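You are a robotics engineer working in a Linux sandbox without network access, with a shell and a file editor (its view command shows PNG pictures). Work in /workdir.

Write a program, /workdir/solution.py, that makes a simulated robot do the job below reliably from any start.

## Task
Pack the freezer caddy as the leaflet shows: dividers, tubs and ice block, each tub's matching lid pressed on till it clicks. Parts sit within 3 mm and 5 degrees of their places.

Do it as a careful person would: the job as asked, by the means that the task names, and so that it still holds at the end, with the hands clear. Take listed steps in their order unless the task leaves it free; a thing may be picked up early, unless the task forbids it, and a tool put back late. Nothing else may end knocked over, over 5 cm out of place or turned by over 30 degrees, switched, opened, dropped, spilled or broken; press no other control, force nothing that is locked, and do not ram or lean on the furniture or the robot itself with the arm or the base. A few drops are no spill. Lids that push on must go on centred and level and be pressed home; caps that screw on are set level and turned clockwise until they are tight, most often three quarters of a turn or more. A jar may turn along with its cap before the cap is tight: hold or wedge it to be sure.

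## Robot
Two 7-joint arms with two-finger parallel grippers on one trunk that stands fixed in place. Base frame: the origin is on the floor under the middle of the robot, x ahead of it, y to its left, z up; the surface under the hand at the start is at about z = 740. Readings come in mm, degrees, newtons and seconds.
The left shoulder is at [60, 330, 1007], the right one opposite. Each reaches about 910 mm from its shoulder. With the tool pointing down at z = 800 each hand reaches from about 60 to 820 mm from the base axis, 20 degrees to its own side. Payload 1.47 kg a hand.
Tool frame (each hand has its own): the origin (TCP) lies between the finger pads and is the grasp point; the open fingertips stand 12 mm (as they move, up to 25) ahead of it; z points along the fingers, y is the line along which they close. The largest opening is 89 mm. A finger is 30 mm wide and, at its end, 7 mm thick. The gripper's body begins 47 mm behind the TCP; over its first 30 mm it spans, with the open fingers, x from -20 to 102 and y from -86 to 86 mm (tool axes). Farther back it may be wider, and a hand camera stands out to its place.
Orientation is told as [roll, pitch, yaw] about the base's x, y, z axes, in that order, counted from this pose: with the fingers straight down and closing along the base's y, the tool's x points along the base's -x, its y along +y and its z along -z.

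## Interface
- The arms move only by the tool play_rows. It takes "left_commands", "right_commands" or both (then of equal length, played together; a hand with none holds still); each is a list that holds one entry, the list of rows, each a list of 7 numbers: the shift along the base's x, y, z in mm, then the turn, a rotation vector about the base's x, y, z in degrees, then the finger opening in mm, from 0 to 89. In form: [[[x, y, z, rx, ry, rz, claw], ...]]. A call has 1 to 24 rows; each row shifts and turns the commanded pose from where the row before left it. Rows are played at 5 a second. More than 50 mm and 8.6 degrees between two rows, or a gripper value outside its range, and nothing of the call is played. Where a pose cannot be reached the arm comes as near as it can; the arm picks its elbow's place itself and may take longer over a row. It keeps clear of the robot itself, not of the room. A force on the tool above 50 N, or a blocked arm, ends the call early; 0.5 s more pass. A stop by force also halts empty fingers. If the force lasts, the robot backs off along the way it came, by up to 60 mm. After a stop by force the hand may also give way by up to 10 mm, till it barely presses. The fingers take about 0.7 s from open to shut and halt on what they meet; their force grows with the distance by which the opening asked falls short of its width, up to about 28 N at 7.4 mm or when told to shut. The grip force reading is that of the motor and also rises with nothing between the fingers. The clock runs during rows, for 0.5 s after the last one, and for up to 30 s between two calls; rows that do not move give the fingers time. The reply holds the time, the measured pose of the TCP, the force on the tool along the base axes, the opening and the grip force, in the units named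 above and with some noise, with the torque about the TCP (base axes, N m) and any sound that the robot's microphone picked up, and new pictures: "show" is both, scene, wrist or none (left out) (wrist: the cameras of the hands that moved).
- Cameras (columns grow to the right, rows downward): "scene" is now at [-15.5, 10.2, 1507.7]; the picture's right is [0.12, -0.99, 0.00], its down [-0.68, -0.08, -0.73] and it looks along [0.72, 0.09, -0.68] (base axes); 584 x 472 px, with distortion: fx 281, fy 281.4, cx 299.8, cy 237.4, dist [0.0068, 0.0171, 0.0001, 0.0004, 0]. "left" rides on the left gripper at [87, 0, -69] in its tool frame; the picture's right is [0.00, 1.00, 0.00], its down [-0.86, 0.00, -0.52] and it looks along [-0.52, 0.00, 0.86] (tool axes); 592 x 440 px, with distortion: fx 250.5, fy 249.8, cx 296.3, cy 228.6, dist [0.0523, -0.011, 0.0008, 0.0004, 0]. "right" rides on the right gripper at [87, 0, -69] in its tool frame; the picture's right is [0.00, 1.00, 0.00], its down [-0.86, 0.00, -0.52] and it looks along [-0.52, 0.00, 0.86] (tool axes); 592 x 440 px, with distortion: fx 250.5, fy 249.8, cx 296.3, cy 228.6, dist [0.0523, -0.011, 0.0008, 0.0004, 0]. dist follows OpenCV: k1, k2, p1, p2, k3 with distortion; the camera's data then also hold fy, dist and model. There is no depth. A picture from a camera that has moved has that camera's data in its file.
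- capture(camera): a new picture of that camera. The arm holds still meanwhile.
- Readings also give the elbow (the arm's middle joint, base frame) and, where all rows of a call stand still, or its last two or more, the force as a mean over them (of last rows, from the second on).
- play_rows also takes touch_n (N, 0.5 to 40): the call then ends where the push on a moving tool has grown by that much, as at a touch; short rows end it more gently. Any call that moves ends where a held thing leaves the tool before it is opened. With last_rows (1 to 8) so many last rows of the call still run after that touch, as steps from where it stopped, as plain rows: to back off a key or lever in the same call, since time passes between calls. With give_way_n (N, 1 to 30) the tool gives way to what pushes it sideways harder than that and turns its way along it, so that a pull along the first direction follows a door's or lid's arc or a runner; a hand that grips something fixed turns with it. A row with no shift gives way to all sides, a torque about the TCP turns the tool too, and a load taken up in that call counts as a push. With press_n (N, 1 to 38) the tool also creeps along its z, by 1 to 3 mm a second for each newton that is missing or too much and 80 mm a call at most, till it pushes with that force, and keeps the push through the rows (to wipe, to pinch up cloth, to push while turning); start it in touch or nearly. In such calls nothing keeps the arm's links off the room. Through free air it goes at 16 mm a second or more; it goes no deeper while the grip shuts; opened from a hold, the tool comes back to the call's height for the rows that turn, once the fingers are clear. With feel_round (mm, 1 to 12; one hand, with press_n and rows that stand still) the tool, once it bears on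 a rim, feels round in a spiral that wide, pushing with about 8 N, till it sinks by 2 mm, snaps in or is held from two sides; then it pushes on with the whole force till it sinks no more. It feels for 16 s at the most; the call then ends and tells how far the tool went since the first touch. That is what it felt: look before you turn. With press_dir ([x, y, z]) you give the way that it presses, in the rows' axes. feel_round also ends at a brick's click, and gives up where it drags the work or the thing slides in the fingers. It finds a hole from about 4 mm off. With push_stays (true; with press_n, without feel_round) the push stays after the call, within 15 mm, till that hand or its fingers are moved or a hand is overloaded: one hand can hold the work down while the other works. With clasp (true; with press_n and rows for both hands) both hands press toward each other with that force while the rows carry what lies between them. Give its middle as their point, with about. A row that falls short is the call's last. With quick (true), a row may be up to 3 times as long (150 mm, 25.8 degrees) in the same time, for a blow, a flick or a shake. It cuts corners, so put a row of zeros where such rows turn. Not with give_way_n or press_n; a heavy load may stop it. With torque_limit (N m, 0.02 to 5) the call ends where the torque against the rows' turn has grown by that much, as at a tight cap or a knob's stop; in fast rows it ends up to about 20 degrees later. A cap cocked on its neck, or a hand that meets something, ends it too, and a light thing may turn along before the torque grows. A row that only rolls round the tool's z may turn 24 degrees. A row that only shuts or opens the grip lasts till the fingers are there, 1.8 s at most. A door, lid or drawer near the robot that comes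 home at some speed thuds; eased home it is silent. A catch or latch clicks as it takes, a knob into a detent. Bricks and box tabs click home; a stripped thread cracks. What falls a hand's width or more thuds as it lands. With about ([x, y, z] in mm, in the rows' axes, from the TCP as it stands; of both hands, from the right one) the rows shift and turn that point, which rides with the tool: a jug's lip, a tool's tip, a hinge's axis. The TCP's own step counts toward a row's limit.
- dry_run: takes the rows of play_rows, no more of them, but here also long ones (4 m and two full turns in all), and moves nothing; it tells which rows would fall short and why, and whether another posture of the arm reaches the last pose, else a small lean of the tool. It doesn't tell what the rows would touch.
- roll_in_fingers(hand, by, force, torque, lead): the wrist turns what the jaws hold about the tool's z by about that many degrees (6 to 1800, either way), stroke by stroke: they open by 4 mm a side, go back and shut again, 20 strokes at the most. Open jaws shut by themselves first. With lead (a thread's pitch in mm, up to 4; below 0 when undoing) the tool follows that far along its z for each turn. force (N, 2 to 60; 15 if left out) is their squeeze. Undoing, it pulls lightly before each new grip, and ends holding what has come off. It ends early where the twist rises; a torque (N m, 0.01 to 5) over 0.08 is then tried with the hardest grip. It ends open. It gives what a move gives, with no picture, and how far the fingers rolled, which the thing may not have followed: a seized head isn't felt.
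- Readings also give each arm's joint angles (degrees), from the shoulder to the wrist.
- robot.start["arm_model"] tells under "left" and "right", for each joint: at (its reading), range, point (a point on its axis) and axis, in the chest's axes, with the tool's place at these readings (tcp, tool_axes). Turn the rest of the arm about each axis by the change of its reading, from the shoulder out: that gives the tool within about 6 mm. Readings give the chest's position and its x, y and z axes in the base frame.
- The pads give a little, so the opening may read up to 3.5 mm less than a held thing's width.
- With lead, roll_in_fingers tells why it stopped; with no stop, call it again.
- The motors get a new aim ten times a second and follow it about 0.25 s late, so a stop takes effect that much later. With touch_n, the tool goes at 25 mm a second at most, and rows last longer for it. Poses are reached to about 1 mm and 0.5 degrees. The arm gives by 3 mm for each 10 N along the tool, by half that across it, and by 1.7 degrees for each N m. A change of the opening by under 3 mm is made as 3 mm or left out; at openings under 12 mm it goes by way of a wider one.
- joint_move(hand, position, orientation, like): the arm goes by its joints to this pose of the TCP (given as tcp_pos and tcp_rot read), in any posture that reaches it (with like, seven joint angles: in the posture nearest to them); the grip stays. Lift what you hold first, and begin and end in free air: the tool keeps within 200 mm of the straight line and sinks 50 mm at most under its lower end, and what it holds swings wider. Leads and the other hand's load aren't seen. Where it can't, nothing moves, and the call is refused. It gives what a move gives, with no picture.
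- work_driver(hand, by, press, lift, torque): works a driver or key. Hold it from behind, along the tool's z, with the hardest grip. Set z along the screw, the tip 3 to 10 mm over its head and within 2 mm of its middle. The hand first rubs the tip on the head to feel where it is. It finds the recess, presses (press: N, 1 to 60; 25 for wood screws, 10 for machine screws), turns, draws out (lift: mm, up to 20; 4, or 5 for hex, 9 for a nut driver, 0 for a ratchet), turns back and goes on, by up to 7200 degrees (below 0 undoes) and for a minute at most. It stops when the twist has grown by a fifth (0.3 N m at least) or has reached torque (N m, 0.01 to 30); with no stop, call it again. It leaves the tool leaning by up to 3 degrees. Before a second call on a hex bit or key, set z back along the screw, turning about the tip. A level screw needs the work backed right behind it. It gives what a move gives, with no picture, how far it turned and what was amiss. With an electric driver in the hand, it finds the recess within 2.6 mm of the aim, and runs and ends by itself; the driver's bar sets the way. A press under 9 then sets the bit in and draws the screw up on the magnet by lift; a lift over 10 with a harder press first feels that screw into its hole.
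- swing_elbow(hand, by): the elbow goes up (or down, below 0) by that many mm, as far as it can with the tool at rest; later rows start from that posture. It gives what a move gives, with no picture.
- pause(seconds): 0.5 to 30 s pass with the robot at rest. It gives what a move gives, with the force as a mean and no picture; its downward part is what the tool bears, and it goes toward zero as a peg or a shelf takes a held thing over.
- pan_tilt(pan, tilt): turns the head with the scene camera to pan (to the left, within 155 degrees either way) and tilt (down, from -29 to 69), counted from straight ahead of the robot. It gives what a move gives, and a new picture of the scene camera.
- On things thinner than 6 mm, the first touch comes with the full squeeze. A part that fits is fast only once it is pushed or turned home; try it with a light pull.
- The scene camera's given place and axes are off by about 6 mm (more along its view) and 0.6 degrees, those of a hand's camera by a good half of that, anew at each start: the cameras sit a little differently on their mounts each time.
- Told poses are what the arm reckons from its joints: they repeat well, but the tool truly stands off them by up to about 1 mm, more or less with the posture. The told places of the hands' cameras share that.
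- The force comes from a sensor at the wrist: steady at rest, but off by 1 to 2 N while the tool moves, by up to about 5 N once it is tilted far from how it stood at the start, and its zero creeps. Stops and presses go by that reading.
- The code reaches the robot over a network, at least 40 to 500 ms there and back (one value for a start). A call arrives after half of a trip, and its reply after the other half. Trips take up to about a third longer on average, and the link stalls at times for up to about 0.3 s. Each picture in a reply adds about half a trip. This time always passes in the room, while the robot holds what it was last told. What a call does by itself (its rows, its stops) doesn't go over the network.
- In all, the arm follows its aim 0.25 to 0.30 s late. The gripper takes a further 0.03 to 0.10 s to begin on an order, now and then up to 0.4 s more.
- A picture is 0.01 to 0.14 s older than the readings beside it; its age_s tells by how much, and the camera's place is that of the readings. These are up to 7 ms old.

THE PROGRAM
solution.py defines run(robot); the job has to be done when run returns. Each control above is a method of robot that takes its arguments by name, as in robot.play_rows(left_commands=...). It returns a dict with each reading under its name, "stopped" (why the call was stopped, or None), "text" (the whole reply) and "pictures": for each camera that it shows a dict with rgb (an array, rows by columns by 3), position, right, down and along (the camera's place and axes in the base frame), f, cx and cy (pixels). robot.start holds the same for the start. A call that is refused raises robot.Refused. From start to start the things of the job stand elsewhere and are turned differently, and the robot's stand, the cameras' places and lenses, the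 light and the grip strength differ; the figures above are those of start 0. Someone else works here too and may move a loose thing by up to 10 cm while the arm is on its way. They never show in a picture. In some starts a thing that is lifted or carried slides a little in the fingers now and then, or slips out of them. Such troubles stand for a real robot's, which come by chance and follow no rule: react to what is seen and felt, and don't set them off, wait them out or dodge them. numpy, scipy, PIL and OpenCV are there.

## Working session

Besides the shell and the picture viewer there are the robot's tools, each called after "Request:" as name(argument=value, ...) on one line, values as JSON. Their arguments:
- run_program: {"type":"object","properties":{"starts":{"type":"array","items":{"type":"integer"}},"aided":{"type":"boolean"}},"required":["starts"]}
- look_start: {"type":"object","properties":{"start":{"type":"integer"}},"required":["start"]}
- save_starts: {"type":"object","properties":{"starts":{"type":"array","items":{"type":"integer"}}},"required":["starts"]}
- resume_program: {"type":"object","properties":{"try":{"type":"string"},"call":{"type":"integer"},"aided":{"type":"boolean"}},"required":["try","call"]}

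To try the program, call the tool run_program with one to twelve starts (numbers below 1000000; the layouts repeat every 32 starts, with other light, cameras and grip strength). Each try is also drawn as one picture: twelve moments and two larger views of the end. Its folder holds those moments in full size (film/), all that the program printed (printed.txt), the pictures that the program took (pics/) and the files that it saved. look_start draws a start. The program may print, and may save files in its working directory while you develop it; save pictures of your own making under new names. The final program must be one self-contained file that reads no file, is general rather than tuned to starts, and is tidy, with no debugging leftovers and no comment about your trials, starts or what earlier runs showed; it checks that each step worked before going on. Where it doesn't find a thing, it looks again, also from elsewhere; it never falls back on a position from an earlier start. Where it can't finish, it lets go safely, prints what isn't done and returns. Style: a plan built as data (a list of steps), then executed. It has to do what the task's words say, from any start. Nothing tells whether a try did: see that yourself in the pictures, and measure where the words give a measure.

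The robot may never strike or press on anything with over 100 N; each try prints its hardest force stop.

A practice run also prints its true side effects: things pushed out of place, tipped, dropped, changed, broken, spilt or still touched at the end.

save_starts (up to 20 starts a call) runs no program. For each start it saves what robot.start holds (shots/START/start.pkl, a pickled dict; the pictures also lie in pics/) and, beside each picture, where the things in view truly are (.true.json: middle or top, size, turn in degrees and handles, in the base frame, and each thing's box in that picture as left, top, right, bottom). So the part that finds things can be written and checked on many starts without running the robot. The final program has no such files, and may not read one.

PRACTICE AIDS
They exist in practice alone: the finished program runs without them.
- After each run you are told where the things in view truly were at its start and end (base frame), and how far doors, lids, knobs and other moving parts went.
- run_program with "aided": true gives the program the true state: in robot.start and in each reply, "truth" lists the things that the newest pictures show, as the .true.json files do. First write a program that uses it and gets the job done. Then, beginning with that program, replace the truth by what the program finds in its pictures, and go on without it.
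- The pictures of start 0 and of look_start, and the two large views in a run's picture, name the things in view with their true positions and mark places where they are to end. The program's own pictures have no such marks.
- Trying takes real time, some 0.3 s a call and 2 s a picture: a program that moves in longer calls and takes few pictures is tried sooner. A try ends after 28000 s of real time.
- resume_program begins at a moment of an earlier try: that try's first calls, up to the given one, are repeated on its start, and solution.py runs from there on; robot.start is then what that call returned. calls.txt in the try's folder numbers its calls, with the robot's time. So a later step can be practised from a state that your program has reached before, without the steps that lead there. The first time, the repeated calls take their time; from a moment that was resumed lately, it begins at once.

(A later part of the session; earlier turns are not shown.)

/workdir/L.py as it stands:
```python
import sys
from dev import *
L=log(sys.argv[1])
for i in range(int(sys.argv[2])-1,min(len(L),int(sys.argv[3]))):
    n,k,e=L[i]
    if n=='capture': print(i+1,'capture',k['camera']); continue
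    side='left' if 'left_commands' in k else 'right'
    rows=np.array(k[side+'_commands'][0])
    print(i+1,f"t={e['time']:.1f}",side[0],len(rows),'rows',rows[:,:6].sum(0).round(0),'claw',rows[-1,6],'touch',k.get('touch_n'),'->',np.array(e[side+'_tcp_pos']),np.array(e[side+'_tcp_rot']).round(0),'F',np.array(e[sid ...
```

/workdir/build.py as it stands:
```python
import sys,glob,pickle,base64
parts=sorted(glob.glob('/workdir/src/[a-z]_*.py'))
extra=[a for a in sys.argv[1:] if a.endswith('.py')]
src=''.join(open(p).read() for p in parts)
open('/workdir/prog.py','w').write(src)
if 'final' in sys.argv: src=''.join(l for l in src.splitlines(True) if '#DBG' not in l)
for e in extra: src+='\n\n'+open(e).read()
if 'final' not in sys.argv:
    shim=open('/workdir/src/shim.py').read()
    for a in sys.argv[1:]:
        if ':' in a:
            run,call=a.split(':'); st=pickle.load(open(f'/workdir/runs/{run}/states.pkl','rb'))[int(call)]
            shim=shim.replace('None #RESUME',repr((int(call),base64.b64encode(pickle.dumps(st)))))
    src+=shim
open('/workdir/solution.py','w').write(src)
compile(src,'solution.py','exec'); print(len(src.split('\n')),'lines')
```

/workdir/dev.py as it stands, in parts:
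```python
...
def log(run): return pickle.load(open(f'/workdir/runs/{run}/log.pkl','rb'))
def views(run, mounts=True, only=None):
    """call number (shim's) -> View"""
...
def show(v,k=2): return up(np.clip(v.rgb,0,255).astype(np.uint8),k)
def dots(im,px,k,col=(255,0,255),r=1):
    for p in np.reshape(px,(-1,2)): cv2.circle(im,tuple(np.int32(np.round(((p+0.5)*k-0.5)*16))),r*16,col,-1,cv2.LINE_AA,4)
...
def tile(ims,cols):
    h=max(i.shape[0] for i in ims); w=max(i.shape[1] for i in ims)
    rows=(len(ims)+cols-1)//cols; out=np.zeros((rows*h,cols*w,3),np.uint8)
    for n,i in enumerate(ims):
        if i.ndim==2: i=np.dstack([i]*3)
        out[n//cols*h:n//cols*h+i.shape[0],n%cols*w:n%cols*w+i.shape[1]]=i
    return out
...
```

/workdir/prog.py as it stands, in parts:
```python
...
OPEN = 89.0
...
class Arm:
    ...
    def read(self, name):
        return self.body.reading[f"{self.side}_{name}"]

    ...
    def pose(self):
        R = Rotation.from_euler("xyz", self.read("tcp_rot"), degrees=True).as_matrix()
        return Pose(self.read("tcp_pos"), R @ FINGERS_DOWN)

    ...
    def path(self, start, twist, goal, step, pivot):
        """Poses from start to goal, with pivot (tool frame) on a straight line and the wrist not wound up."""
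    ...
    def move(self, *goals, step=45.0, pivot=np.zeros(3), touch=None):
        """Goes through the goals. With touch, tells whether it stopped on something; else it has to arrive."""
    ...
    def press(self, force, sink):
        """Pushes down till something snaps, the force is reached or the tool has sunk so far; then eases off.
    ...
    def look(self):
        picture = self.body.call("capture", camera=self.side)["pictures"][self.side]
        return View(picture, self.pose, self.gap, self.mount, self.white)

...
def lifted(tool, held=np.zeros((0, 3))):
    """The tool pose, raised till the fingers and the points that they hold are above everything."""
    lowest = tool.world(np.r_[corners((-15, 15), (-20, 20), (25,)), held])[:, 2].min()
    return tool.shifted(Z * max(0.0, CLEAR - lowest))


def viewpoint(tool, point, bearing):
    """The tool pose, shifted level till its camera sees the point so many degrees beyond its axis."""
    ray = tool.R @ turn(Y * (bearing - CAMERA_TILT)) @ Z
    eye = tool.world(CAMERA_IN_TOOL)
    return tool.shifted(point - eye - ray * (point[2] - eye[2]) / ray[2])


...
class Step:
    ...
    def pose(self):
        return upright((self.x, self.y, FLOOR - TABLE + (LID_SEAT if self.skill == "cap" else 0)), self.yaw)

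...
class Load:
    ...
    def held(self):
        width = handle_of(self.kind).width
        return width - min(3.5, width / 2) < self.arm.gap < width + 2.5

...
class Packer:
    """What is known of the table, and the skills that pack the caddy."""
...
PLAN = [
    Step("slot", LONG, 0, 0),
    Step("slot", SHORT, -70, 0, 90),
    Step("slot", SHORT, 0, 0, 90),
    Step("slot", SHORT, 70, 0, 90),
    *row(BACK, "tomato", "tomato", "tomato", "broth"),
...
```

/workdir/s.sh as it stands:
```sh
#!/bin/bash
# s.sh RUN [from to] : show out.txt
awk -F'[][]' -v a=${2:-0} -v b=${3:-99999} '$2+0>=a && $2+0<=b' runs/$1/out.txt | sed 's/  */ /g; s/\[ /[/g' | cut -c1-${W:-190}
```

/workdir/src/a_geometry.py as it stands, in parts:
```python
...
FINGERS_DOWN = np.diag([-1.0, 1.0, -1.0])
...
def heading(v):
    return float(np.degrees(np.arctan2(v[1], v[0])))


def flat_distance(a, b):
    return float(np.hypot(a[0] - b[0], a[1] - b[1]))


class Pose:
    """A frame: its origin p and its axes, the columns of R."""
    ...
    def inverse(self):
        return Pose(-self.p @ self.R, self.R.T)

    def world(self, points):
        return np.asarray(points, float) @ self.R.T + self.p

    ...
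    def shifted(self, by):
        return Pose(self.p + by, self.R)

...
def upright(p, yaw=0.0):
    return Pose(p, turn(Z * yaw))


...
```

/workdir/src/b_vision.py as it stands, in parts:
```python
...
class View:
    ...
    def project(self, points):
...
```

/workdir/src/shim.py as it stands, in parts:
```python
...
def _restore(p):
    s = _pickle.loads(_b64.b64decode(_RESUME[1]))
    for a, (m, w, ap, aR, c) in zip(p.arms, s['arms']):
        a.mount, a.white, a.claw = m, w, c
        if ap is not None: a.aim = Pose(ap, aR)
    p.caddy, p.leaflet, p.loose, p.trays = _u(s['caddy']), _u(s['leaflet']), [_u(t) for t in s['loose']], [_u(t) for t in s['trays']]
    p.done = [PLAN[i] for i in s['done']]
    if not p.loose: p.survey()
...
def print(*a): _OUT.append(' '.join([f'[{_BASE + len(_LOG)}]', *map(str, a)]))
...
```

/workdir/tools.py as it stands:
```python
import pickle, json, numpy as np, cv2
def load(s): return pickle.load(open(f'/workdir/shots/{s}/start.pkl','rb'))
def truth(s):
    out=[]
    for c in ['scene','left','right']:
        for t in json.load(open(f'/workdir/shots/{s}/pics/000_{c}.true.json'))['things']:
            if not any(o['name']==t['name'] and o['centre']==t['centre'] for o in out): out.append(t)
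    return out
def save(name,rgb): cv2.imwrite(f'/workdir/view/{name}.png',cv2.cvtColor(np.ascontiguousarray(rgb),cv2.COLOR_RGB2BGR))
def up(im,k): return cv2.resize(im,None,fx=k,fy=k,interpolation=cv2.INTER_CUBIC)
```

```bash
cd /workdir && for r in 013_start1 013_start2 013_start3 013_start4; do echo $r; grep -a "Trouble with\|SLID" runs/$r/out.txt | cut -c1-170 | sed 's/mm from the caddy.s middle//' | head -14; done
```

```text
013_start1
[356] Trouble with the spinach tub at -105, -35 : the spinach tub is not where it was
[466]    SLID
[534] Trouble with the ice block at 105, -35 : the left arm was stopped in row 10 (left hand): the held thing left the tool; the commanded pose 
[589] Trouble with the ice block at 105, -35 : no ice block was found
[643] Trouble with the ice block at 105, -35 : no ice block was found
013_start2
[116] Trouble with the short divider at -70, 0 : the short divider is not in the fingers
[185]    SLID
[199] Trouble with the short divider at -70, 0 : the short divider does not go into its place
[365] Trouble with the broth tub at 105, 35 : the broth tub is not where it was
[530] Trouble with the red lid at -35, 35 : the red lid does not lie in the fingers as it should
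[598]    SLID
[598] Trouble with the red lid at -35, 35 : the tomato tub is not in its place
[666] Trouble with the red lid at -35, 35 : the tomato tub is not in its place
[735]    SLID
[735] Trouble with the red lid at -35, 35 : the tomato tub is not in its place
[804]    SLID
[804] Trouble with the red lid at -35, 35 : the tomato tub is not in its place
013_start3
[251] Trouble with the red lid at -105, 35 : the right arm was stopped in row 5 (right hand): the held thing left the tool; the commanded pose i
[312] Trouble with the red lid at -105, 35 : the red lid is not where it was
[372] Trouble with the red lid at -105, 35 : the red lid is not where it was
[432] Trouble with the red lid at -105, 35 : the red lid is not where it was
[493] Trouble with the red lid at -105, 35 : the red lid is not where it was
013_start4
[99] Trouble with the short divider at -70, 0 : the short divider is not in the fingers
[483]    SLID
[576] Trouble with the ice block at 105, -35 : the fingers met something beside the ice block
```

```bash
cd /workdir && ./s.sh 013_start4 88 100; python3 L.py 013_start4 93 100; ./s.sh 013_start2 105 117;  python3 L.py 013_start2 110 117; cat > /tmp/a.py <<'E'
import sys; sys.path.insert(0,'/workdir')
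from dev import *
ims=[]
for s,r in ((4,range(92,100)),(2,range(108,117))):
    V=views(f'013_start{s}',only=r)
    print(list(V))
    for v in list(V.values())[-2:]:
        ims+= [show(v,1)]
        print([(t['name'],t['centre'],t.get('yaw')) for t in v.truth or [] if 'div' in t['name']])
save('a',tile(ims,2))
E
python3 /tmp/a.py
```

```text
[88] in hand [0.63 -0.25 -0.56 0. 0. -0.01] 0.89 102 slid [0.44 -0.24 -0.2 0. -1.25 0.01] 0.96 [0.28 0.26]
[89] lowered [0.77 0.08 -0.1 ] [-0. 0. 0.03] [-1.3 -0.7 0.1]
[93] caddy [0.09 0.72 -0.99 -0.08] 0.87 227 [0.19 0.09 0.06]
[93] OFF [0.06 0.53 -1.27 0.02] 0.91 121
[93] STEP 1 the short divider at -70, 0 mm from the caddy's middle
[93] take left cost 0.3 at [712.8 62.02 744. ] tilt [-0. 10. 0.] 90.26220705145181
[95] spot [-1.8 1.03 -0.72 -0.22] 0.85 120
[98] spot [-0.23 0.34 -0.07 0.04] 0.83 85
[99] gripped 9.9 27.4 [0.3 -0.4 0. ] [0.55 0.48 -0.03]
[99] Trouble with the short divider at -70, 0 mm from the caddy's middle: the short divider is not in the fingers
93 capture left
94 t=181.6 l 10 rows [ 175. -185.  -52.   10.   -0.    5.] claw 89.0 touch None -> [713.1  91.3 844.7] [ 0. 10. 90.] F [-0.6 -0.6 -0.4] gap 88.8 0.1  
95 capture left
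96 t=183.2 l 3 rows [ -1.   8. -32.  -0.  -0.  -0.] claw 24.0 touch None -> [712.2  99.8 813.5] [ 0. 10. 90.] F [-0.3 -0.3 -0.4] gap 23.8 0.1  
97 t=185.7 l 9 rows [ -0.  -0. -28.  -0.  -0.  -0.] claw 24.0 touch 5 -> [712.2 100.  784.8] [ 0. 10. 90.] F [-0.9 -0.3 -0.6] gap 23.8 0.1  
98 capture left
99 t=187.1 l 2 rows [0. 0. 0. 0. 0. 0.] claw 0.0 touch None -> [712.3 100.  785. ] [ 0. 10. 90.] F [ 0.3 -0.4  0. ] gap 9.9 27.4  
100 t=188.3 l 2 rows [0. 0. 0. 0. 0. 0.] claw 24.0 touch None -> [712.5  99.9 785.1] [-0. 10. 90.] F [-0.4 -0.3 -0.2] gap 24.1 0.0  
[105] in hand [0.01 0.58 -0.58 0. 0. 0.2 ] 0.84 73 slid [-0.08 0.55 -0.57 0. -0.19 0.17] 0.79 [0.47 0.39]
[106] lowered [-0.62 -0.05 -0.33] [0.11 0.08 0.14] [1.2 -0.8 -0.4]
[110] caddy [0.25 0. -1.1 0. ] 0.97 250 [0.17 0.08 0.06]
[110] OFF [-0.31 -0.37 -1.32 -0.02] 0.88 122
[110] STEP 1 the short divider at -70, 0 mm from the caddy's middle
[110] take left cost 0.6 at [724.35 177.96 744. ] tilt [0. 10. 0.] 90.05407181038153
[112] spot [1.84 -0.37 -0.16 -0.14] 1.0 123
[115] spot [0.4 -0.16 -0.97 -0.05] 1.0 117
[116] gripped 12.3 28.5 [0.1 -0.4 0. ] [0.42 -0.51 -0.13]
[116] Trouble with the short divider at -70, 0 mm from the caddy's middle: the short divider is not in the fingers
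110 capture left
111 t=204.2 l 15 rows [297.  33. -52.   7.   6. -80.] claw 89.0 touch None -> [724.8 207.1 844.7] [ 0. 10. 90.] F [-0.4 -0.2  0.1] gap 88.8 0.0  
112 capture left
113 t=205.7 l 3 rows [  0.  12. -32.  -0.  -0.  -0.] claw 24.0 touch None -> [724.7 218.6 813. ] [-0. 10. 90.] F [-0.1 -0.6 -0.5] gap 23.7 0.0  
114 t=207.9 l 8 rows [  0.   0. -28.  -0.   0.   0.] claw 24.0 touch 5 -> [725.3 219.  785.3] [-0. 10. 90.] F [0.1 0.1 0.3] gap 23.7 0.0  
115 capture left
116 t=209.3 l 2 rows [0. 0. 0. 0. 0. 0.] claw 0.0 touch None -> [725.2 218.6 784.9] [-0. 10. 90.] F [ 0.1 -0.4  0. ] gap 12.3 28.5  
117 t=210.5 l 2 rows [0. 0. 0. 0. 0. 0.] claw 24.0 touch None -> [725.2 218.6 784.9] [-0. 10. 90.] F [ 0.  -0.2  0.2] gap 23.7 0.0  
[93, 95, 98]
[('long divider', [588.0, 159.0, 762.0], -95.0), ('short divider', [711.0, 217.0, 762.0], -90.0), ('short divider', [712.0, 61.0, 762.0], -90.0), ('short divider', [748.0, 61.0, 762.0], -90.0)]
[('long divider', [588.0, 159.0, 762.0], -95.0), ('short divider', [711.0, 217.0, 762.0], -90.0), ('short divider', [712.0, 61.0, 762.0], -90.0), ('short divider', [748.0, 61.0, 762.0], -90.0)]
[110, 112, 115]
[('long divider', [527.0, 95.0, 762.0], -10.0), ('short divider', [724.0, 179.0, 762.0], -90.0), ('short divider', [724.0, 23.0, 762.0], -90.0), ('short divider', [760.0, 23.0, 762.0], -90.0)]
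[('long divider', [527.0, 95.0, 762.0], -10.0), ('short divider', [724.0, 179.0, 762.0], -90.0), ('short divider', [724.0, 23.0, 762.0], -90.0), ('short divider', [760.0, 23.0, 762.0], -90.0)]
```

View /workdir/view/a.png

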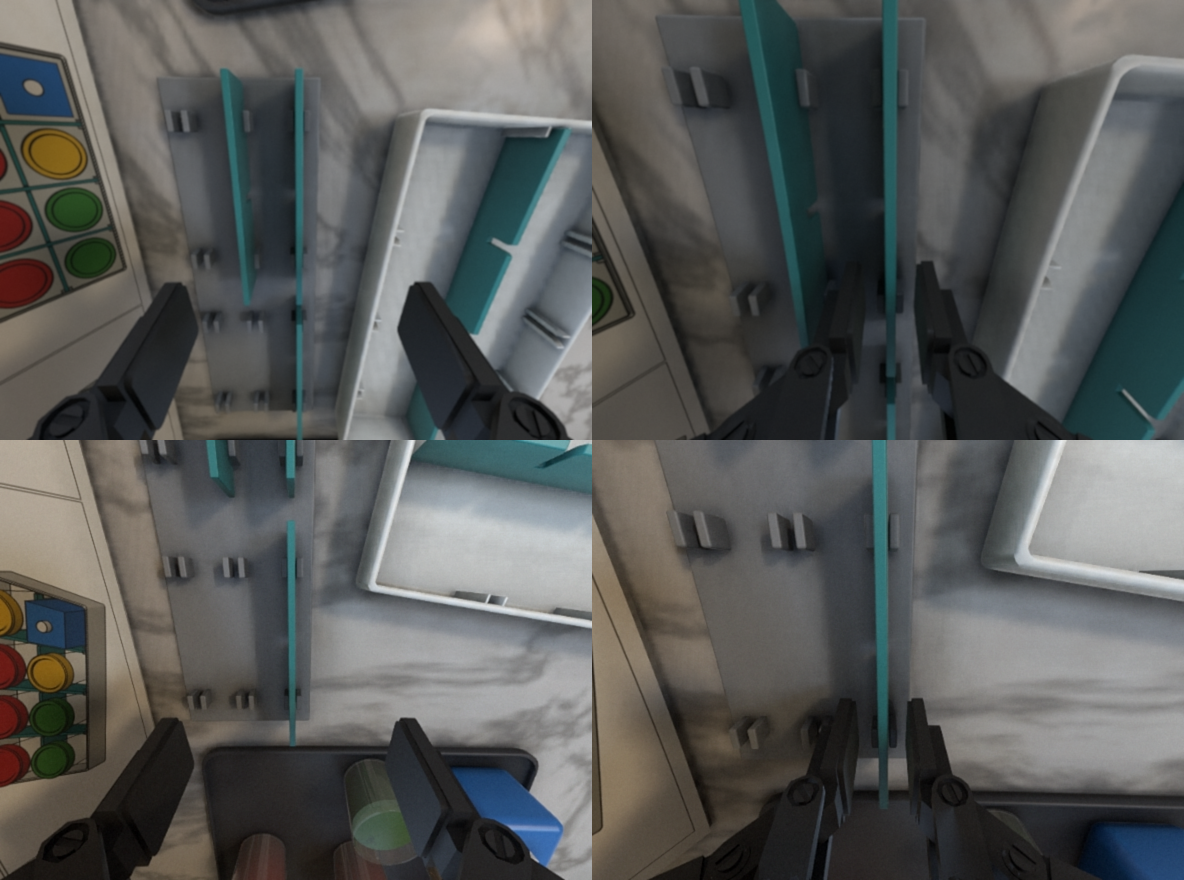

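```bash
cd /workdir && cat > /tmp/a.py <<'E'
import sys; sys.path.insert(0,'/workdir')
from dev import *
V=views('013_start2',only=[112,115])
ims=[]
for n,v in V.items():
    im=show(v,2)
    # candidate block tops in world
    for x in (724,760,796):
      for z,col in ((754,(255,0,0)),(758,(0,255,0)),(762,(255,255,0))):
        for y in (179-50-6,179-50+6,179+50-6,179+50+6):
            dots(im,v.project(np.array([[x-6.1,y,z],[x+6.1,y,z]])),2,col,2)
    ims.append(im[:,200:800])
save('a',tile(ims,2))
E
python3 /tmp/a.py
```

```text
(no output)
```

View /workdir/view/a.png

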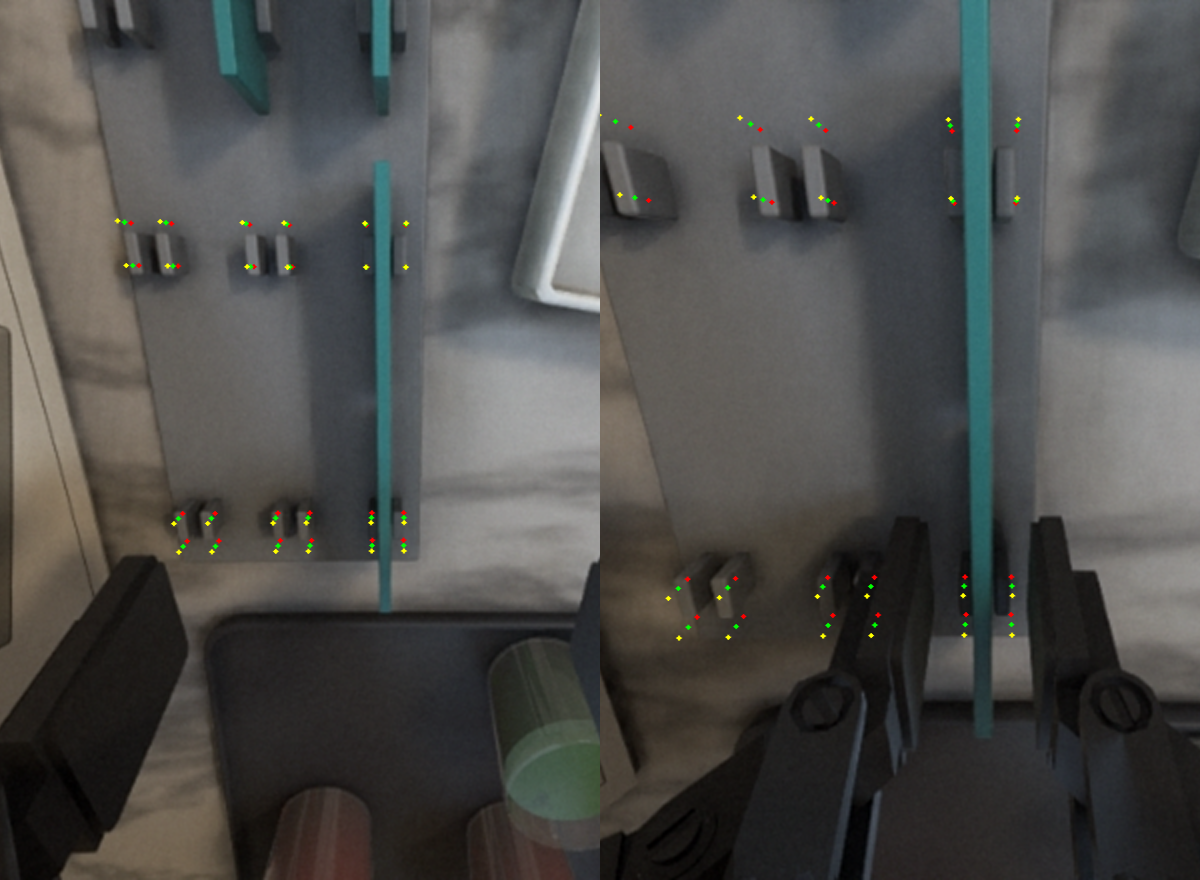

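```bash
cd /workdir && ./s.sh 013_start2 172 199; python3 L.py 013_start2 178 190 | cut -c1-200; cat > /tmp/a.py <<'E'
import sys; sys.path.insert(0,'/workdir')
from dev import *
V=views('013_start2',only=range(178,192))
print(list(V))
ims=[]
for n,v in list(V.items())[:4]:
    ims+= [show(v,1)]
    print(n,[(t['name'],t['centre'],t.get('yaw'),t.get('tilt')) for t in v.truth or [] if 'div' in t['name'] or 'caddy' in t['name']])
save('a',tile(ims,2))
E
python3 /tmp/a.py
```

```text
[172] survey [527.29 94.67 740. ] -9.970653136218232 17 2 ['spinach tub'] [('ice block', 567, 320), ('spinach tub', 772, 492), ('green lid', 553, -126), ('yellow lid', 752, -268), ('red lid'
[173] take left cost 0.6 at [725.95 179.26 744. ] tilt [-0. 10. 0.] 89.87361767988052
[175] spot [1.03 0.44 -0.44 -0.14] 1.0 109
[178] spot [-0.18 0.02 -0.76 0.06] 1.0 116
[179] gripped 4.0 26.3 [0.4 -0.4 2.2] [0.91 -0.1 1.17]
[183] in hand [-1.36 -0.44 -0.48 0. 0. -0.11] 0.78 56 slid [0.81 -0.46 -3.45 0. -2.38 0.01] 0.91 [2.12 2.62]
[183] caddy [0.01 1.37 -1.95 0.09] 0.99 375 [0.1 0.05 0.04]
[185] in hand [0.34 -0.3 -0.46 0. 0. -0.03] 0.67 47 slid [0.83 -0.87 -3.78 0. -7.16 0.02] 0.82 [2.32 2.89]
[185] SLID
[186] lowered [0.7 0.44 11.09] [-0.35 -0.03 0.15] [-0.4 -0.2 1.2]
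[189] in hand [0.15 -0.09 0.02 0. 0. 0. ] 0.84 47 slid [0.06 -0.11 0.37 0. 0.54 -0.04] 0.84 [2.7 2.79]
[189] caddy [-0.43 -0.56 -2.02 0.16] 0.99 367 [0.1 0.06 0.04]
[191] in hand [-0.29 -0.07 -0.04 0. 0. 0.07] 0.89 51 slid [0.01 -0.07 -0.76 0. -0.89 0.13] 0.88 [2.73 2.86]
[192] lowered [0.5 -0.48 10.69] [-0.53 0.09 -0.07] [-0.4 0.9 1.5]
[195] in hand [0.18 -0.17 0. 0. 0. -0.04] 0.88 49 slid [0.2 -0.18 0.01 0. 0.02 -0.05] 0.88 [2.71 2.8 ]
[195] caddy [-0.51 -0.97 -2.07 0.28] 0.99 368 [0.1 0.06 0.04]
[197] in hand [-0.12 0.14 -0.03 0. 0. -0.07] 0.84 47 slid [-0.14 0.07 -0.36 0. -0.79 -0.07] 0.82 [2.75 2.88]
[198] lowered [1.07 0.15 10.79] [-0.55 -0. -0.03] [-0.2 0.1 1. ]
[199] Trouble with the short divider at -70, 0 mm from the caddy's middle: the short divider does not go into its place
178 capture left
179 t=320.3 l 2 rows [0. 0. 0. 0. 0. 0.] claw 0.0 touch None -> [726.6 219.5 786.2] [-0. 10. 89.] F [ 0.4 -0.4  2.2] gap 4.0 26.3  
180 t=321.7 l 4 rows [ 0.  0. 14.  0.  0.  0.] claw 0.0 touch None -> [725.9 219.2 799. ] [ 0. 10. 89.] F [-0.3  0.2 -0.6] gap 4.0 25.6  
181 t=323.4 l 5 rows [ 0.  0. 61.  0.  0.  0.] claw 0.0 touch None -> [726.3 219.8 861.2] [ 0. 10. 89.] F [ 0.   0.  -0.7] gap 4.0 26.2  
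182 t=325.9 l 10 rows [-261.  -74.   50.   -0.    0.   -9.] claw 0.0 touch None -> [465.7 145.4 909.9] [ 0. 10. 80.] F [ 0.   0.  -0.1] gap 4.0 25.6  
183 capture left
184 t=327.9 l 6 rows [ -0.   3. -83.   0.  -0.   0.] claw 0.0 touch None -> [465.9 148.3 827. ] [ 0. 10. 80.] F [ 0.1  0.  -0.3] gap 4.0 25.8  
185 capture left
186 t=331.5 l 17 rows [ -1.   2. -39.  -7.   1.   0.] claw 0.0 touch 6 -> [465.2 150.2 800.7] [-0. 18. 80.] F [-0.4 -0.2  1.2] gap 4.0 25.4 stopped in row 14 (left hand): the force on the tool changed
187 t=333.9 l 9 rows [ 0.  0. 63.  0.  0.  0.] claw 0.0 touch None -> [464.4 150.1 863.9] [-0. 17. 80.] F [-0.1 -0.3 -0.1] gap 4.0 25.9  
188 t=335.6 l 5 rows [-0. -0. 50.  0.  0. -0.] claw 0.0 touch None -> [464.2 149.8 913.6] [-0. 17. 80.] F [ 0.   0.1 -0.5] gap 4.0 25.8  
189 capture left
190 t=337.6 l 6 rows [ -1.  -1. -83.  -0.   0.   0.] claw 0.0 touch None -> [463.7 148.7 830.9] [ 0. 17. 80.] F [-0.1  0.2 -0.1] gap 4.0 25.8  
[178, 183, 185, 189, 191]
178 [('freezer caddy', [527.0, 95.0, 758.0], 170.0, 0), ('long divider', [527.0, 95.0, 762.0], -10.0, 0), ('short divider', [725.0, 179.0, 762.0], -90.0, 0), ('short divider', [724.0, 23.0, 762.0], -90.0, 0), ('short divider', [760.0, 23.0, 762.0], -90.0, 0)]
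183 [('freezer caddy', [527.0, 95.0, 758.0], 170.0, 0), ('long divider', [527.0, 95.0, 762.0], -10.0, 0), ('short divider', [458.0, 105.0, 886.0], -100.0, 0), ('short divider', [725.0, 23.0, 762.0], -90.0, 0), ('short divider', [761.0, 23.0, 762.0], -90.0, 0)]
185 [('freezer caddy', [527.0, 95.0, 758.0], 170.0, 0), ('long divider', [527.0, 95.0, 762.0], -10.0, 0), ('short divider', [459.0, 108.0, 804.0], -100.0, 0), ('short divider', [725.0, 23.0, 762.0], -90.0, 0), ('short divider', [761.0, 23.0, 762.0], -90.0, 0)]
189 [('freezer caddy', [526.0, 95.0, 758.0], 170.0, 0), ('long divider', [526.0, 95.0, 762.0], -10.0, 0), ('short divider', [457.0, 107.0, 895.0], -100.0, 7), ('short divider', [725.0, 23.0, 762.0], -90.0, 0), ('short divider', [761.0, 23.0, 762.0], -90.0, 0)]
```

View /workdir/view/a.png

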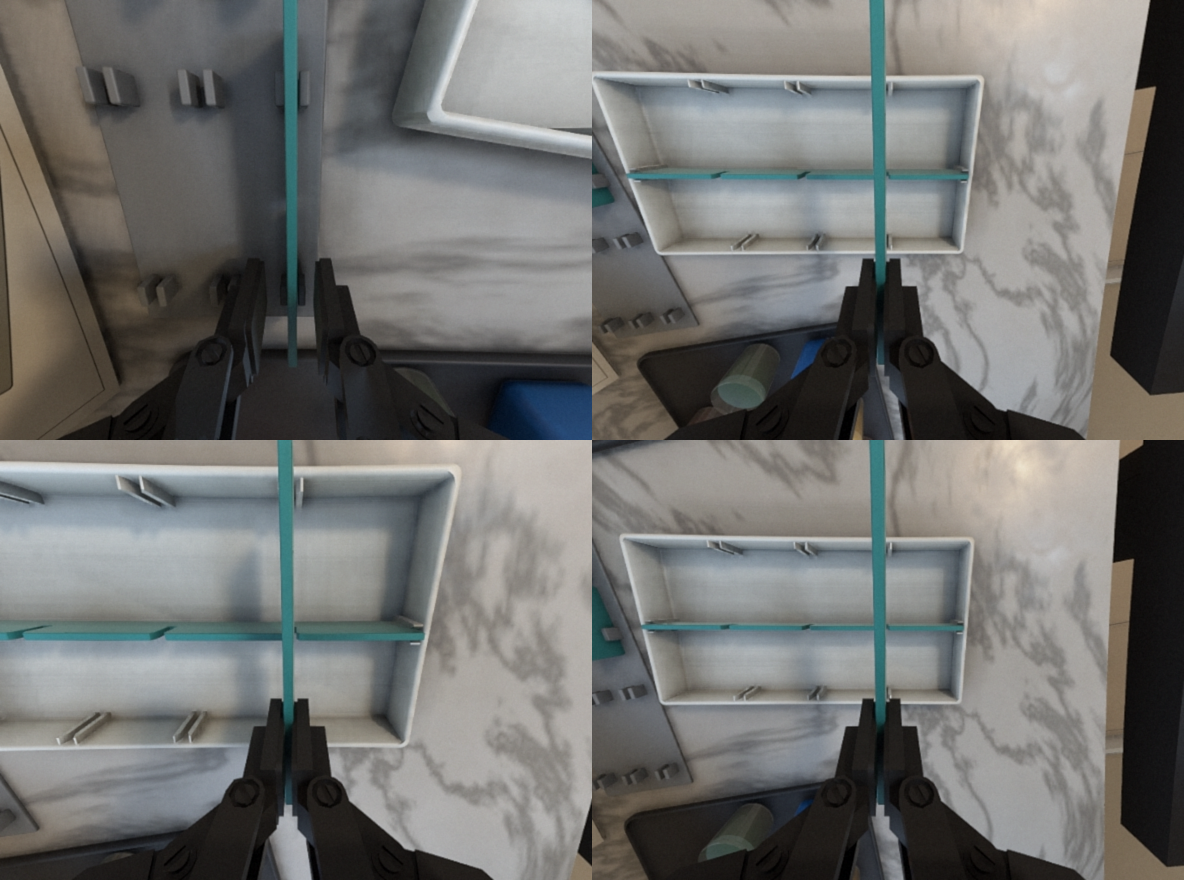

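```bash
cd /workdir && cat > slides.py <<'E'
"""true motion of held things relative to the tool, per carry"""
import sys
from dev import *
def carries(run):
    L=log(run); acc={}; held={}
    prev=None
    for i,(n,k,e) in enumerate(L):
        acc={**acc,**e}
        if n=='none': continue
        for side in ('left','right'):
            if side+'_tcp_pos' not in acc: continue
            g=acc[side+'_grasp_force']>12 and acc[side+'_finger_gap']>2.5
            R=Rotation.from_euler("xyz", acc[side+"_tcp_rot"], degrees=True).as_matrix()@FINGERS_DOWN
            T=Pose(acc[side+'_tcp_pos'],R)
            if g and side not in held and prev:
                th=min(prev,key=lambda t:flat_distance(t['centre'],T.world(Z*20))+abs(t['centre'][2]-T.p[2]+20)*.5+(99 if not any(w in t['name'] for w in ('divider','tub','lid','ice')) else 0)-(100 if 'divider' in t['name'] and acc[side+'_finger_gap']<8 else 0))
                held[side]=(th['name'],T.inverse()@upright(th['centre'],th.get('yaw',0)),i+1,[],acc['time'])
            elif side in held and not g:
                name,rel,i0,obs,t0=held.pop(side); yield name,i0,obs,(e.get('stopped') or '')[:0]+('LOST after %.1f s'%(acc['time']-t0) if 'left the tool' in (e.get('stopped') or '') else '')
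            elif side in held and n=='capture' and e.get('truth'):
                name,rel,i0,obs,t0=held[side]; ex=T@rel
                c=[t for t in e['truth'] if t['name']==name]
                if c:
                    t=min(c,key=lambda t:np.linalg.norm(t['centre']-ex.p)); d=np.array(t['centre'])-ex.p
                    ax=upright((0,0,0),heading(R[:,1])-90)
                    obs.append((i+1,*(d@ax.R).round(0).astype(int).tolist(),t.get('tilt'),round(float(np.degrees(np.arccos(min(1,ex.R[2,2])))))))
        if n=='capture' and e.get('truth'): prev=e['truth']
if __name__=='__main__':
  for run in sys.argv[1:]:
    n=0
    for name,i0,obs,note in carries(run):
        n+=1
        if note or any(max(map(abs,o[1:4]))>=2.5 or abs((o[4] or 0)-o[5])>=2 for o in obs): print(run,n,name,i0,obs[:4],note)
    print(run,n,'carries')
E
python3 slides.py 010_start0 011_start0 012_start0 013_start1 013_start2 013_start3 013_start4 | cut -c1-220
```

```text
010_start0 3 carries
011_start0 2 tub lid 269 [(270, 0, 0, 0, 0, 0)] LOST after 2.9 s
011_start0 2 carries
012_start0 2 tub lid 265 [(269, 0, 1, 0, 0, 0), (271, 1, 1, 0, 0, 1), (275, 1, 1, 0, 6, 0), (277, 0, 1, 0, 5, 1)] 
012_start0 3 tub lid 306 [] LOST after 2.9 s
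012_start0 6 frozen broth tub 399 [(403, 40, 200, -76, 0, 0), (405, -198, -90, -63, 0, 0), (409, 39, 199, -76, 0, 0), (411, 95, 198, -62, 0, 0)] 
012_start0 11 frozen broth tub 514 [(518, 88, 417, -77, 0, 1), (520, 154, 414, -64, 0, 0)] 
012_start0 12 frozen broth tub 544 [(548, 105, 52, -76, 0, 0), (550, 159, 50, -63, 0, 0), (554, 104, 51, -76, 0, 0), (556, 161, 49, -62, 0, 0)] 
012_start0 13 frozen broth tub 579 [(583, 218, 136, -76, 0, 0), (585, 275, 138, -63, 0, 0), (589, 218, 136, -75, 0, 0), (591, 275, 134, -64, 0, 0)] 
012_start0 14 carries
013_start1 1 short divider 80 [(84, 19, 173, -128, 0, 6), (86, 20, 172, -44, 0, 6)] 
013_start1 13 frozen broth tub 320 [(324, -11, 258, -76, 0, 0), (326, 45, 258, -62, 0, 0)] 
013_start1 18 tub lid 432 [(436, -17, 61, -29, 0, 0), (438, -4, 8, -15, 0, 0)] 
013_start1 19 frozen broth tub 462 [(466, -194, 18, -77, 0, 0), (468, -111, 20, -64, 0, 4)] 
013_start1 20 frozen broth tub 492 [(496, -396, 79, -73, 0, 0), (498, -339, 78, -61, 0, 0)] 
013_start1 22 ice block 531 [] LOST after 5.6 s
013_start1 22 carries
013_start2 1 short divider 99 [(103, -284, -33, -131, 0, 6), (105, -282, -34, -49, 0, 6)] 
013_start2 6 short divider 298 [(302, 1, -1, 1, 1, 2), (304, 0, -1, 0, 0, 2)] 
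013_start2 14 tub lid 526 [(530, 1, 1, 0, 35, 0)] 
013_start2 18 carries
013_start3 1 short divider 98 [(102, 22, 183, -126, 0, 4), (104, 23, 183, -42, 0, 4)] 
013_start3 10 tub lid 248 [] LOST after 4.6 s
013_start3 10 carries
013_start4 1 short divider 82 [(86, -9, -188, -129, 0, 4), (88, -9, -189, -45, 0, 4)] 
013_start4 5 short divider 180 [(184, 0, -1, -1, 0, 2), (186, 0, 0, 0, 0, 2)] 
013_start4 13 frozen broth tub 363 [(367, 66, 229, -78, 0, 0), (369, 122, 228, -65, 0, 0)] 
013_start4 17 frozen broth tub 446 [(450, 15, 361, -77, 0, 0), (452, 102, 361, -63, 0, 0)] 
013_start4 18 frozen broth tub 479 [(483, -187, 226, -77, 0, 0), (485, -95, 225, -66, 0, 2)] 
013_start4 22 frozen broth tub 537 [(541, -320, 184, -75, 0, 0), (543, -264, 184, -61, 0, 0)] 
013_start4 24 carries
```

```bash
cd /workdir && ./s.sh 013_start2 440 531; cat > /tmp/a.py <<'E'
import sys; sys.path.insert(0,'/workdir')
from dev import *
V=views('013_start2',only=range(488,532))
print(list(V))
ims=[]
for n,v in list(V.items())[-8:]:
    if n not in (0,): 
        im=show(v,1)[:340,120:470].copy(); cv2.putText(im,str(n),(5,20),0,.7,(255,0,255),2); ims+= [im]
    print(n,[(t['name'][:10],t['centre'],t.get('tilt')) for t in v.truth or [] if flat_distance(t['centre'],(485,137))<40 and 'div' not in t['name']])
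save('a',tile(ims,4))
E
python3 /tmp/a.py
```

```text
[440] spot [2.55 1.9 -2.23 0. ] 1.0 70
[443] spot [-0.41 -0.35 -0.77 0. ] 0.92 60
[444] gripped 60.1 27.8 [0.1 -0.4 0.7] [0.56 -0.09 -0.38]
[448] in hand [-0.57 -0.97 -0.93 0. 0. 0.01] 0.98 47 slid [0.49 -0.86 -2.3 0. -1.46 -0.03] 1.0 [0.47 0.71]
[448] caddy [-2.17 -1.37 -1.52 -0.09] 0.7 76 [0.28 0.29 0.17]
[448] tub [0.35 0.14 -1.82] 0.95 61
[450] in hand [-0.16 -0.37 -0.61 0. 0. 0. ] 1.0 48 slid [0.7 -0.28 -1.76 0. -1.54 0. ] 1.0 [0.45 0.7 ]
[451] lowered [-0.47 0.35 4.9 ] [-0.16 -0.12 0.15] [0. -1.1 0.3]
[454] in hand [0.05 0.34 -0.63 0. 0. 0.01] 0.98 47 slid [0.96 0.46 -1.81 0. -1.36 -0.02] 1.0 [0.47 0.71]
[454] caddy [0.3 0.32 -1.26 0.08] 0.77 79 [0.34 0.29 0.17]
[454] tub [-0.23 -0.96 -1.84] 0.92 59
[456] in hand [-0.59 -0.41 -0.42 0. 0. 0. ] 0.98 45 slid [0.4 -0.24 -1.74 0. -1.79 0.01] 1.0 [0.48 0.74]
[457] lowered [0.2 0.58 1.2 ] [-0.08 -0.06 0.08] [-0.2 -0.8 1.1]
[462] tips True [0.18 0.4 1.19] [0. 0. 0.] -144.3
[469] pressed 7 [0.4 0.4 -1.6] [-1.3 -2.3 20.8]
[473] caddy [-0.08 0.06 -1.29 -0.18] 0.98 163 [0.18 0.16 0.09]
[473] OFF [-0.92 -1.85 -2.07 0. ] 1.0 68
[476] spot [0.06 0.21 -1.14 0. ] 0.92 59
[477] gripped 60.1 27.7 [-0.2 -0.9 1.3] [0.32 0.39 0.32]
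[483] caddy [-0.17 0.12 -1.2 0.04] 0.99 165 [0.18 0.16 0.09]
[483] OFF [-0.41 0.79 -2.06 0. ] 1.0 68
[483] STEP 9 the red lid at -35, 35 mm from the caddy's middle
[483] take right cost 0.2 at [645.07 -121.1 744. ] tilt [0. 0. 0.] -103.69006347656251
[485] spot [-0.45 -0.38 -2.14 0. ] 1.0 74
[488] spot [0.37 0.19 -0.95 0. ] 0.89 58
[489] gripped 59.5 28.5 [0. -0.9 0.8] [0.07 0.08 0.22]
[493] in hand [0.39 -1.1 -0.49 0. 0. 0. ] 1.0 48 slid [1.19 -1.07 -1.57 0. -1.38 0.01] 1.0 [0.48 0.71]
[493] caddy [0.32 -0.05 -1.34 -0.11] 0.89 102 [0.84 0.11 0.11]
[493] tub [-0.1 -0.06 -1.82] 0.98 63
[495] in hand [-0.26 -0.21 0.01 0. 0. -0. ] 0.81 38 slid [0.94 0.06 -1.82 0. -2.58 0.03] 0.88 [0.53 0.78]
[496] lowered [0.01 0.34 1. ] [0.05 -0.09 0.11] [-0.1 -0.9 3.3]
[501] tips True [0.18 0.78 1.09] [0. 0. 0.] -149.5663606974931
[515] pressed 14 [0.7 0.8 -0.8] [-0.7 -1.5 41.3]
[519] caddy [-0.38 0.58 -1.57 0.06] 0.94 204 [0.26 0.09 0.06]
[519] OFF [0.55 -0.06 -1.11 0. ] 1.0 68
[520] take left cost 0.0 at [494.84 133.82 792. ] tilt [0. 0. 0.] 155.45020596957247
[522] spot [1.53 0.19 -1.12 0. ] 1.0 64
[525] spot [0.21 0.12 -0.37 0. ] 0.94 60
[526] gripped 60.1 27.7 [0.1 0.2 0.5] [0.12 -0.25 0.42]
[530] in hand [0.59 1.07 -0.24 0. 0. -0. ] 0.11 5 slid [3.31 1.33 -5.63 0. -1.63 0.04] 0.18 [1.03 1.93]
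[530] Trouble with the red lid at -35, 35 mm from the caddy's middle: the red lid does not lie in the fingers as it should
[488, 493, 495, 519, 522, 525, 530]
488 [('frozen tom', [496.0, 133.0, 772.0], 0)]
493 [('frozen tom', [496.0, 133.0, 772.0], 0)]
495 [('frozen tom', [496.0, 133.0, 772.0], 0), ('tub lid', [495.0, 133.0, 813.0], 0)]
519 [('frozen tom', [496.0, 133.0, 772.0], 0), ('tub lid', [496.0, 133.0, 799.0], 0)]
522 [('frozen tom', [496.0, 133.0, 772.0], 0), ('tub lid', [496.0, 133.0, 799.0], 0)]
525 [('frozen tom', [496.0, 133.0, 772.0], 0), ('tub lid', [496.0, 133.0, 799.0], 0)]
530 [('frozen tom', [456.0, 152.0, 806.0], 35)]
```

View /workdir/view/a.png

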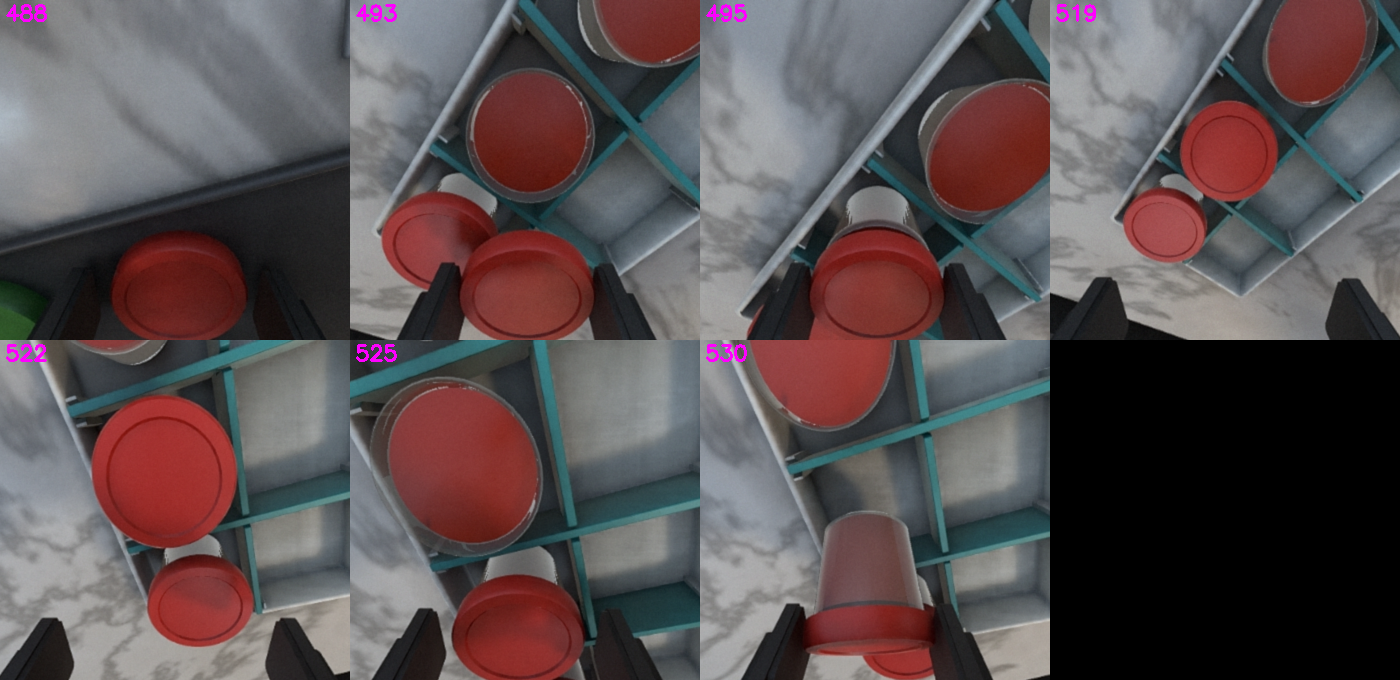

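```bash
cd /workdir && python3 L.py 013_start2 496 516 | cut -c1-210 | sed 's/rows.*->//'; echo; python3 L.py 013_start2 462 470 | cut -c1-210| sed 's/rows.*->//'; python3 - <<'E'
from dev import *
from collections import Counter
c=Counter()
for r in ['012_start0','013_start1','013_start2','013_start3','013_start4']:
    for i,(n,k,e) in enumerate(log(r)):
        for l in e.get('text','').split('\n'):
            if 'heard' in l or 'sound' in l: c[(r,l,n)]+=1
print(c)
print(log('013_start2')[504][2]['text'])
E
```

```text
496 t=838.7 r 7  [495.3 132.6 815.8] [   0.    0. -150.] F [-0.1 -0.9  3.3] gap 59.5 28.1  
497 t=839.9 r 2  [495.4 132.5 813.6] [   0.    0. -150.] F [-0.3 -0.3  0.7] gap 71.6 0.0  
498 t=841.3 r 4  [494.8 132.1 836.3] [   0.    0. -150.] F [ 0.1 -0.7  0.6] gap 71.6 0.1  
499 t=842.9 r 2  [494.8 132.2 836.2] [   0.    0. -150.] F [ 0.1 -0.7  0.9] gap 0.0 17.2  
500 t=843.9 r 2  [494.7 133.1 839.1] [   0.    0. -150.] F [ 0.  -0.9  0.4] gap 0.0 17.0  
501 t=846.2 r 9  [494.7 134.1 829.6] [   0.    0. -150.] F [ 0.6 -1.2  1.4] gap 0.0 21.9 stopped in row 9 (right hand): the force on the tool changed by a
502 t=847.0 r 1  [494.8 134.3 829.5] [   0.    0. -150.] F [-0.4 -1.8  4.2] gap 0.0 21.9  
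503 t=847.8 r 1  [495.4 134.7 829.4] [  -0.    0. -150.] F [-0.4 -1.6  7.5] gap 0.0 22.1  
504 t=848.6 r 1  [495.3 134.8 829.3] [  -0.    0. -150.] F [ 0.1 -1.8  9.9] gap 0.0 22.2  
505 t=849.4 r 1  [495.5 134.9 829.2] [  -0.    0. -150.] F [-1.1 -1.7 13.7] gap 0.0 21.7  
506 t=850.2 r 1  [495.4 134.8 829.2] [  -0.    0. -150.] F [-0.6 -1.2 15.7] gap 0.0 22.2  
507 t=851.1 r 1  [495.5 134.9 829.1] [   0.    0. -150.] F [-0.4 -0.5 18.3] gap 0.0 22.2  
508 t=851.9 r 1  [495.4 134.9 829. ] [   0.    0. -150.] F [ 0.  -1.3 21.2] gap 0.0 21.7  
509 t=852.7 r 1  [495.2 134.7 829. ] [   0.    0. -150.] F [ 1.2  0.1 22.7] gap 0.0 22.0  
510 t=853.5 r 1  [495.4 134.7 828.9] [  -0.    0. -150.] F [ 0.2  0.2 26.6] gap 0.0 21.7  
511 t=854.3 r 1  [495.5 134.8 828.9] [   0.    0. -150.] F [ 0.3 -0.4 28.5] gap 0.0 21.6  
512 t=855.1 r 1  [495.3 134.6 828.9] [  -0.    0. -150.] F [ 0.5 -0.5 32.2] gap 0.0 21.9  
513 t=855.9 r 1  [495.1 134.6 828.9] [  -0.    0. -150.] F [ 1.  -0.7 34.3] gap 0.0 22.6  
514 t=856.7 r 1  [495.3 134.6 828.8] [  -0.    0. -150.] F [-0.9 -1.2 38.2] gap 0.0 22.1  
515 t=857.5 r 1  [495.4 134.9 828.8] [   0.    0. -150.] F [-0.7 -1.5 41.3] gap 0.0 22.4  
516 t=859.9 r 9  [494.8 134.  829.5] [   0.    0. -150.] F [-0.2 -0.6  3.1] gap 0.0 22.0  

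462 t=795.1 r 8  [425.1 144.  829.7] [   0.    0. -144.] F [-0.2 -0.9  1.3] gap 0.0 21.6 stopped in row 6 (right hand): the force on the tool changed by a
463 t=795.9 r 1  [425.2 144.3 829.5] [   0.    0. -144.] F [-0.9 -2.1  3.9] gap 0.0 21.7  
464 t=796.7 r 1  [425.2 144.3 829.4] [   0.    0. -144.] F [-1.3 -2.5  7.8] gap 0.0 21.9  
465 t=797.5 r 1  [425.4 144.7 829.2] [   0.   -0. -144.] F [-1.6 -2.5 10.1] gap 0.0 22.0  
466 t=798.5 r 1  [425.6 144.8 829.1] [  -0.    0. -144.] F [-2.2 -3.1 15. ] gap 0.0 22.3  
467 t=799.3 r 1  [425.7 144.8 829. ] [  -0.    0. -144.] F [-2.3 -3.1 17.1] gap 0.0 22.5  
468 t=800.1 r 1  [425.6 145.1 828.9] [   0.    0. -144.] F [-1.8 -1.9 19. ] gap 0.0 22.0  
469 t=800.9 r 1  [425.5 144.4 828.1] [   0.    0. -144.] F [-1.3 -2.3 20.8] gap 0.0 22.1  ['heard: snap']
470 t=802.5 r 5  [424.4 143.3 828.5] [   0.    0. -144.] F [ 0.2 -0.7  1.3] gap 0.0 22.0  
Counter({('012_start0', 'heard: snap', 'play_rows'): 7, ('013_start1', 'heard: snap', 'play_rows'): 7, ('013_start4', 'heard: snap', 'play_rows'): 7, ('013_start2', 'heard: snap', 'play_rows'): 2})
time: 849.4
left_tcp_pos: [370.1, 379.8, 1000.5]
left_tcp_rot: [0.1, -0.2, 134.8]
left_ft_force: [0.3, 0.0, -0.4]
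left_torque: [0.03, 0.02, 0.01]
left_finger_gap: 88.8
left_grasp_force: 0.1
left_joint angles: [98.0, -96.6, -44.5, 132.0, -60.7, 127.3, 12.2]
left_elbow: [138.0, 617.0, 1010.0]
right_tcp_pos: [495.5, 134.9, 829.2]
right_tcp_rot: [-0.1, 0.3, -149.5]
right_ft_force: [-1.1, -1.7, 13.7]
right_torque: [0.02, 0.08, 0.0]
right_finger_gap: 0.0
right_grasp_force: 21.7
right_joint angles: [52.2, 40.7, -7.2, 82.3, 5.6, 57.1, 13.2]
right_elbow: [206.0, -152.0, 1194.9]
right joints allow a turn about the tool's z of: [180.0, -210.0]
chest position: [-0.1, -0.2, 1007.0]
chest axes: [[1.0, 0.0, 0.0002], [0.0, 1.0, 0.0001], [-0.0002, -0.0001, 1.0]]
head pan, tilt: [5.9, 52.0]
```

```bash
cd /workdir
cat > exp4.py <<'E'
def run(robot):
    p = Packer(robot, PLAN); _restore(p)
    for a in p.arms: a.aim = a.pose
    arm = p.body.right
    R = arm.aim.R; c = np.array([496.0, 133.0, 829.5])
    for name, d in (("same", (0, 0)), ("+x", (14, 0)), ("-x", (-14, 0)), ("+y", (0, 14)), ("-y", (0, -14))):
        tool = Pose(c + (*d, 0), R)
        arm.move(lifted(arm.aim), tool.shifted(Z * 8))
        t = arm.move(tool.shifted(-Z * 4), step=2, touch=4)
        print(name, "touch", t, arm.pose.p - tool.p)
        ok = arm.press(30, 6)
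        print(name, ok, arm.pose.p - tool.p)
        arm.move(arm.aim.shifted(Z * 15), step=8)
        if ok: break
    arm.claw = OPEN
    arm.move(viewpoint(lifted(arm.aim).shifted(Z*20), np.r_[c[:2], 800], 10))
    arm.look()
E
python3 - <<'E'
import re
s=open('/workdir/build.py').read()
s=s.replace("run,call=a.split(':'); st=pickle.load(open(f'/workdir/runs/{run}/states.pkl','rb'))[int(call)]",
"run,call=a.split(':'); S=pickle.load(open(f'/workdir/runs/{run}/states.pkl','rb')); k=max(k for k in S if k<=int(call)); st=S[k]\n            if k!=int(call): st['arms']=[(m,w,None,None,c) for m,w,_,_,c in st['arms']]")
open('/workdir/build.py','w').write(s)
E
python3 build.py exp4.py 013_start2:517
```

```text
1267 lines
```

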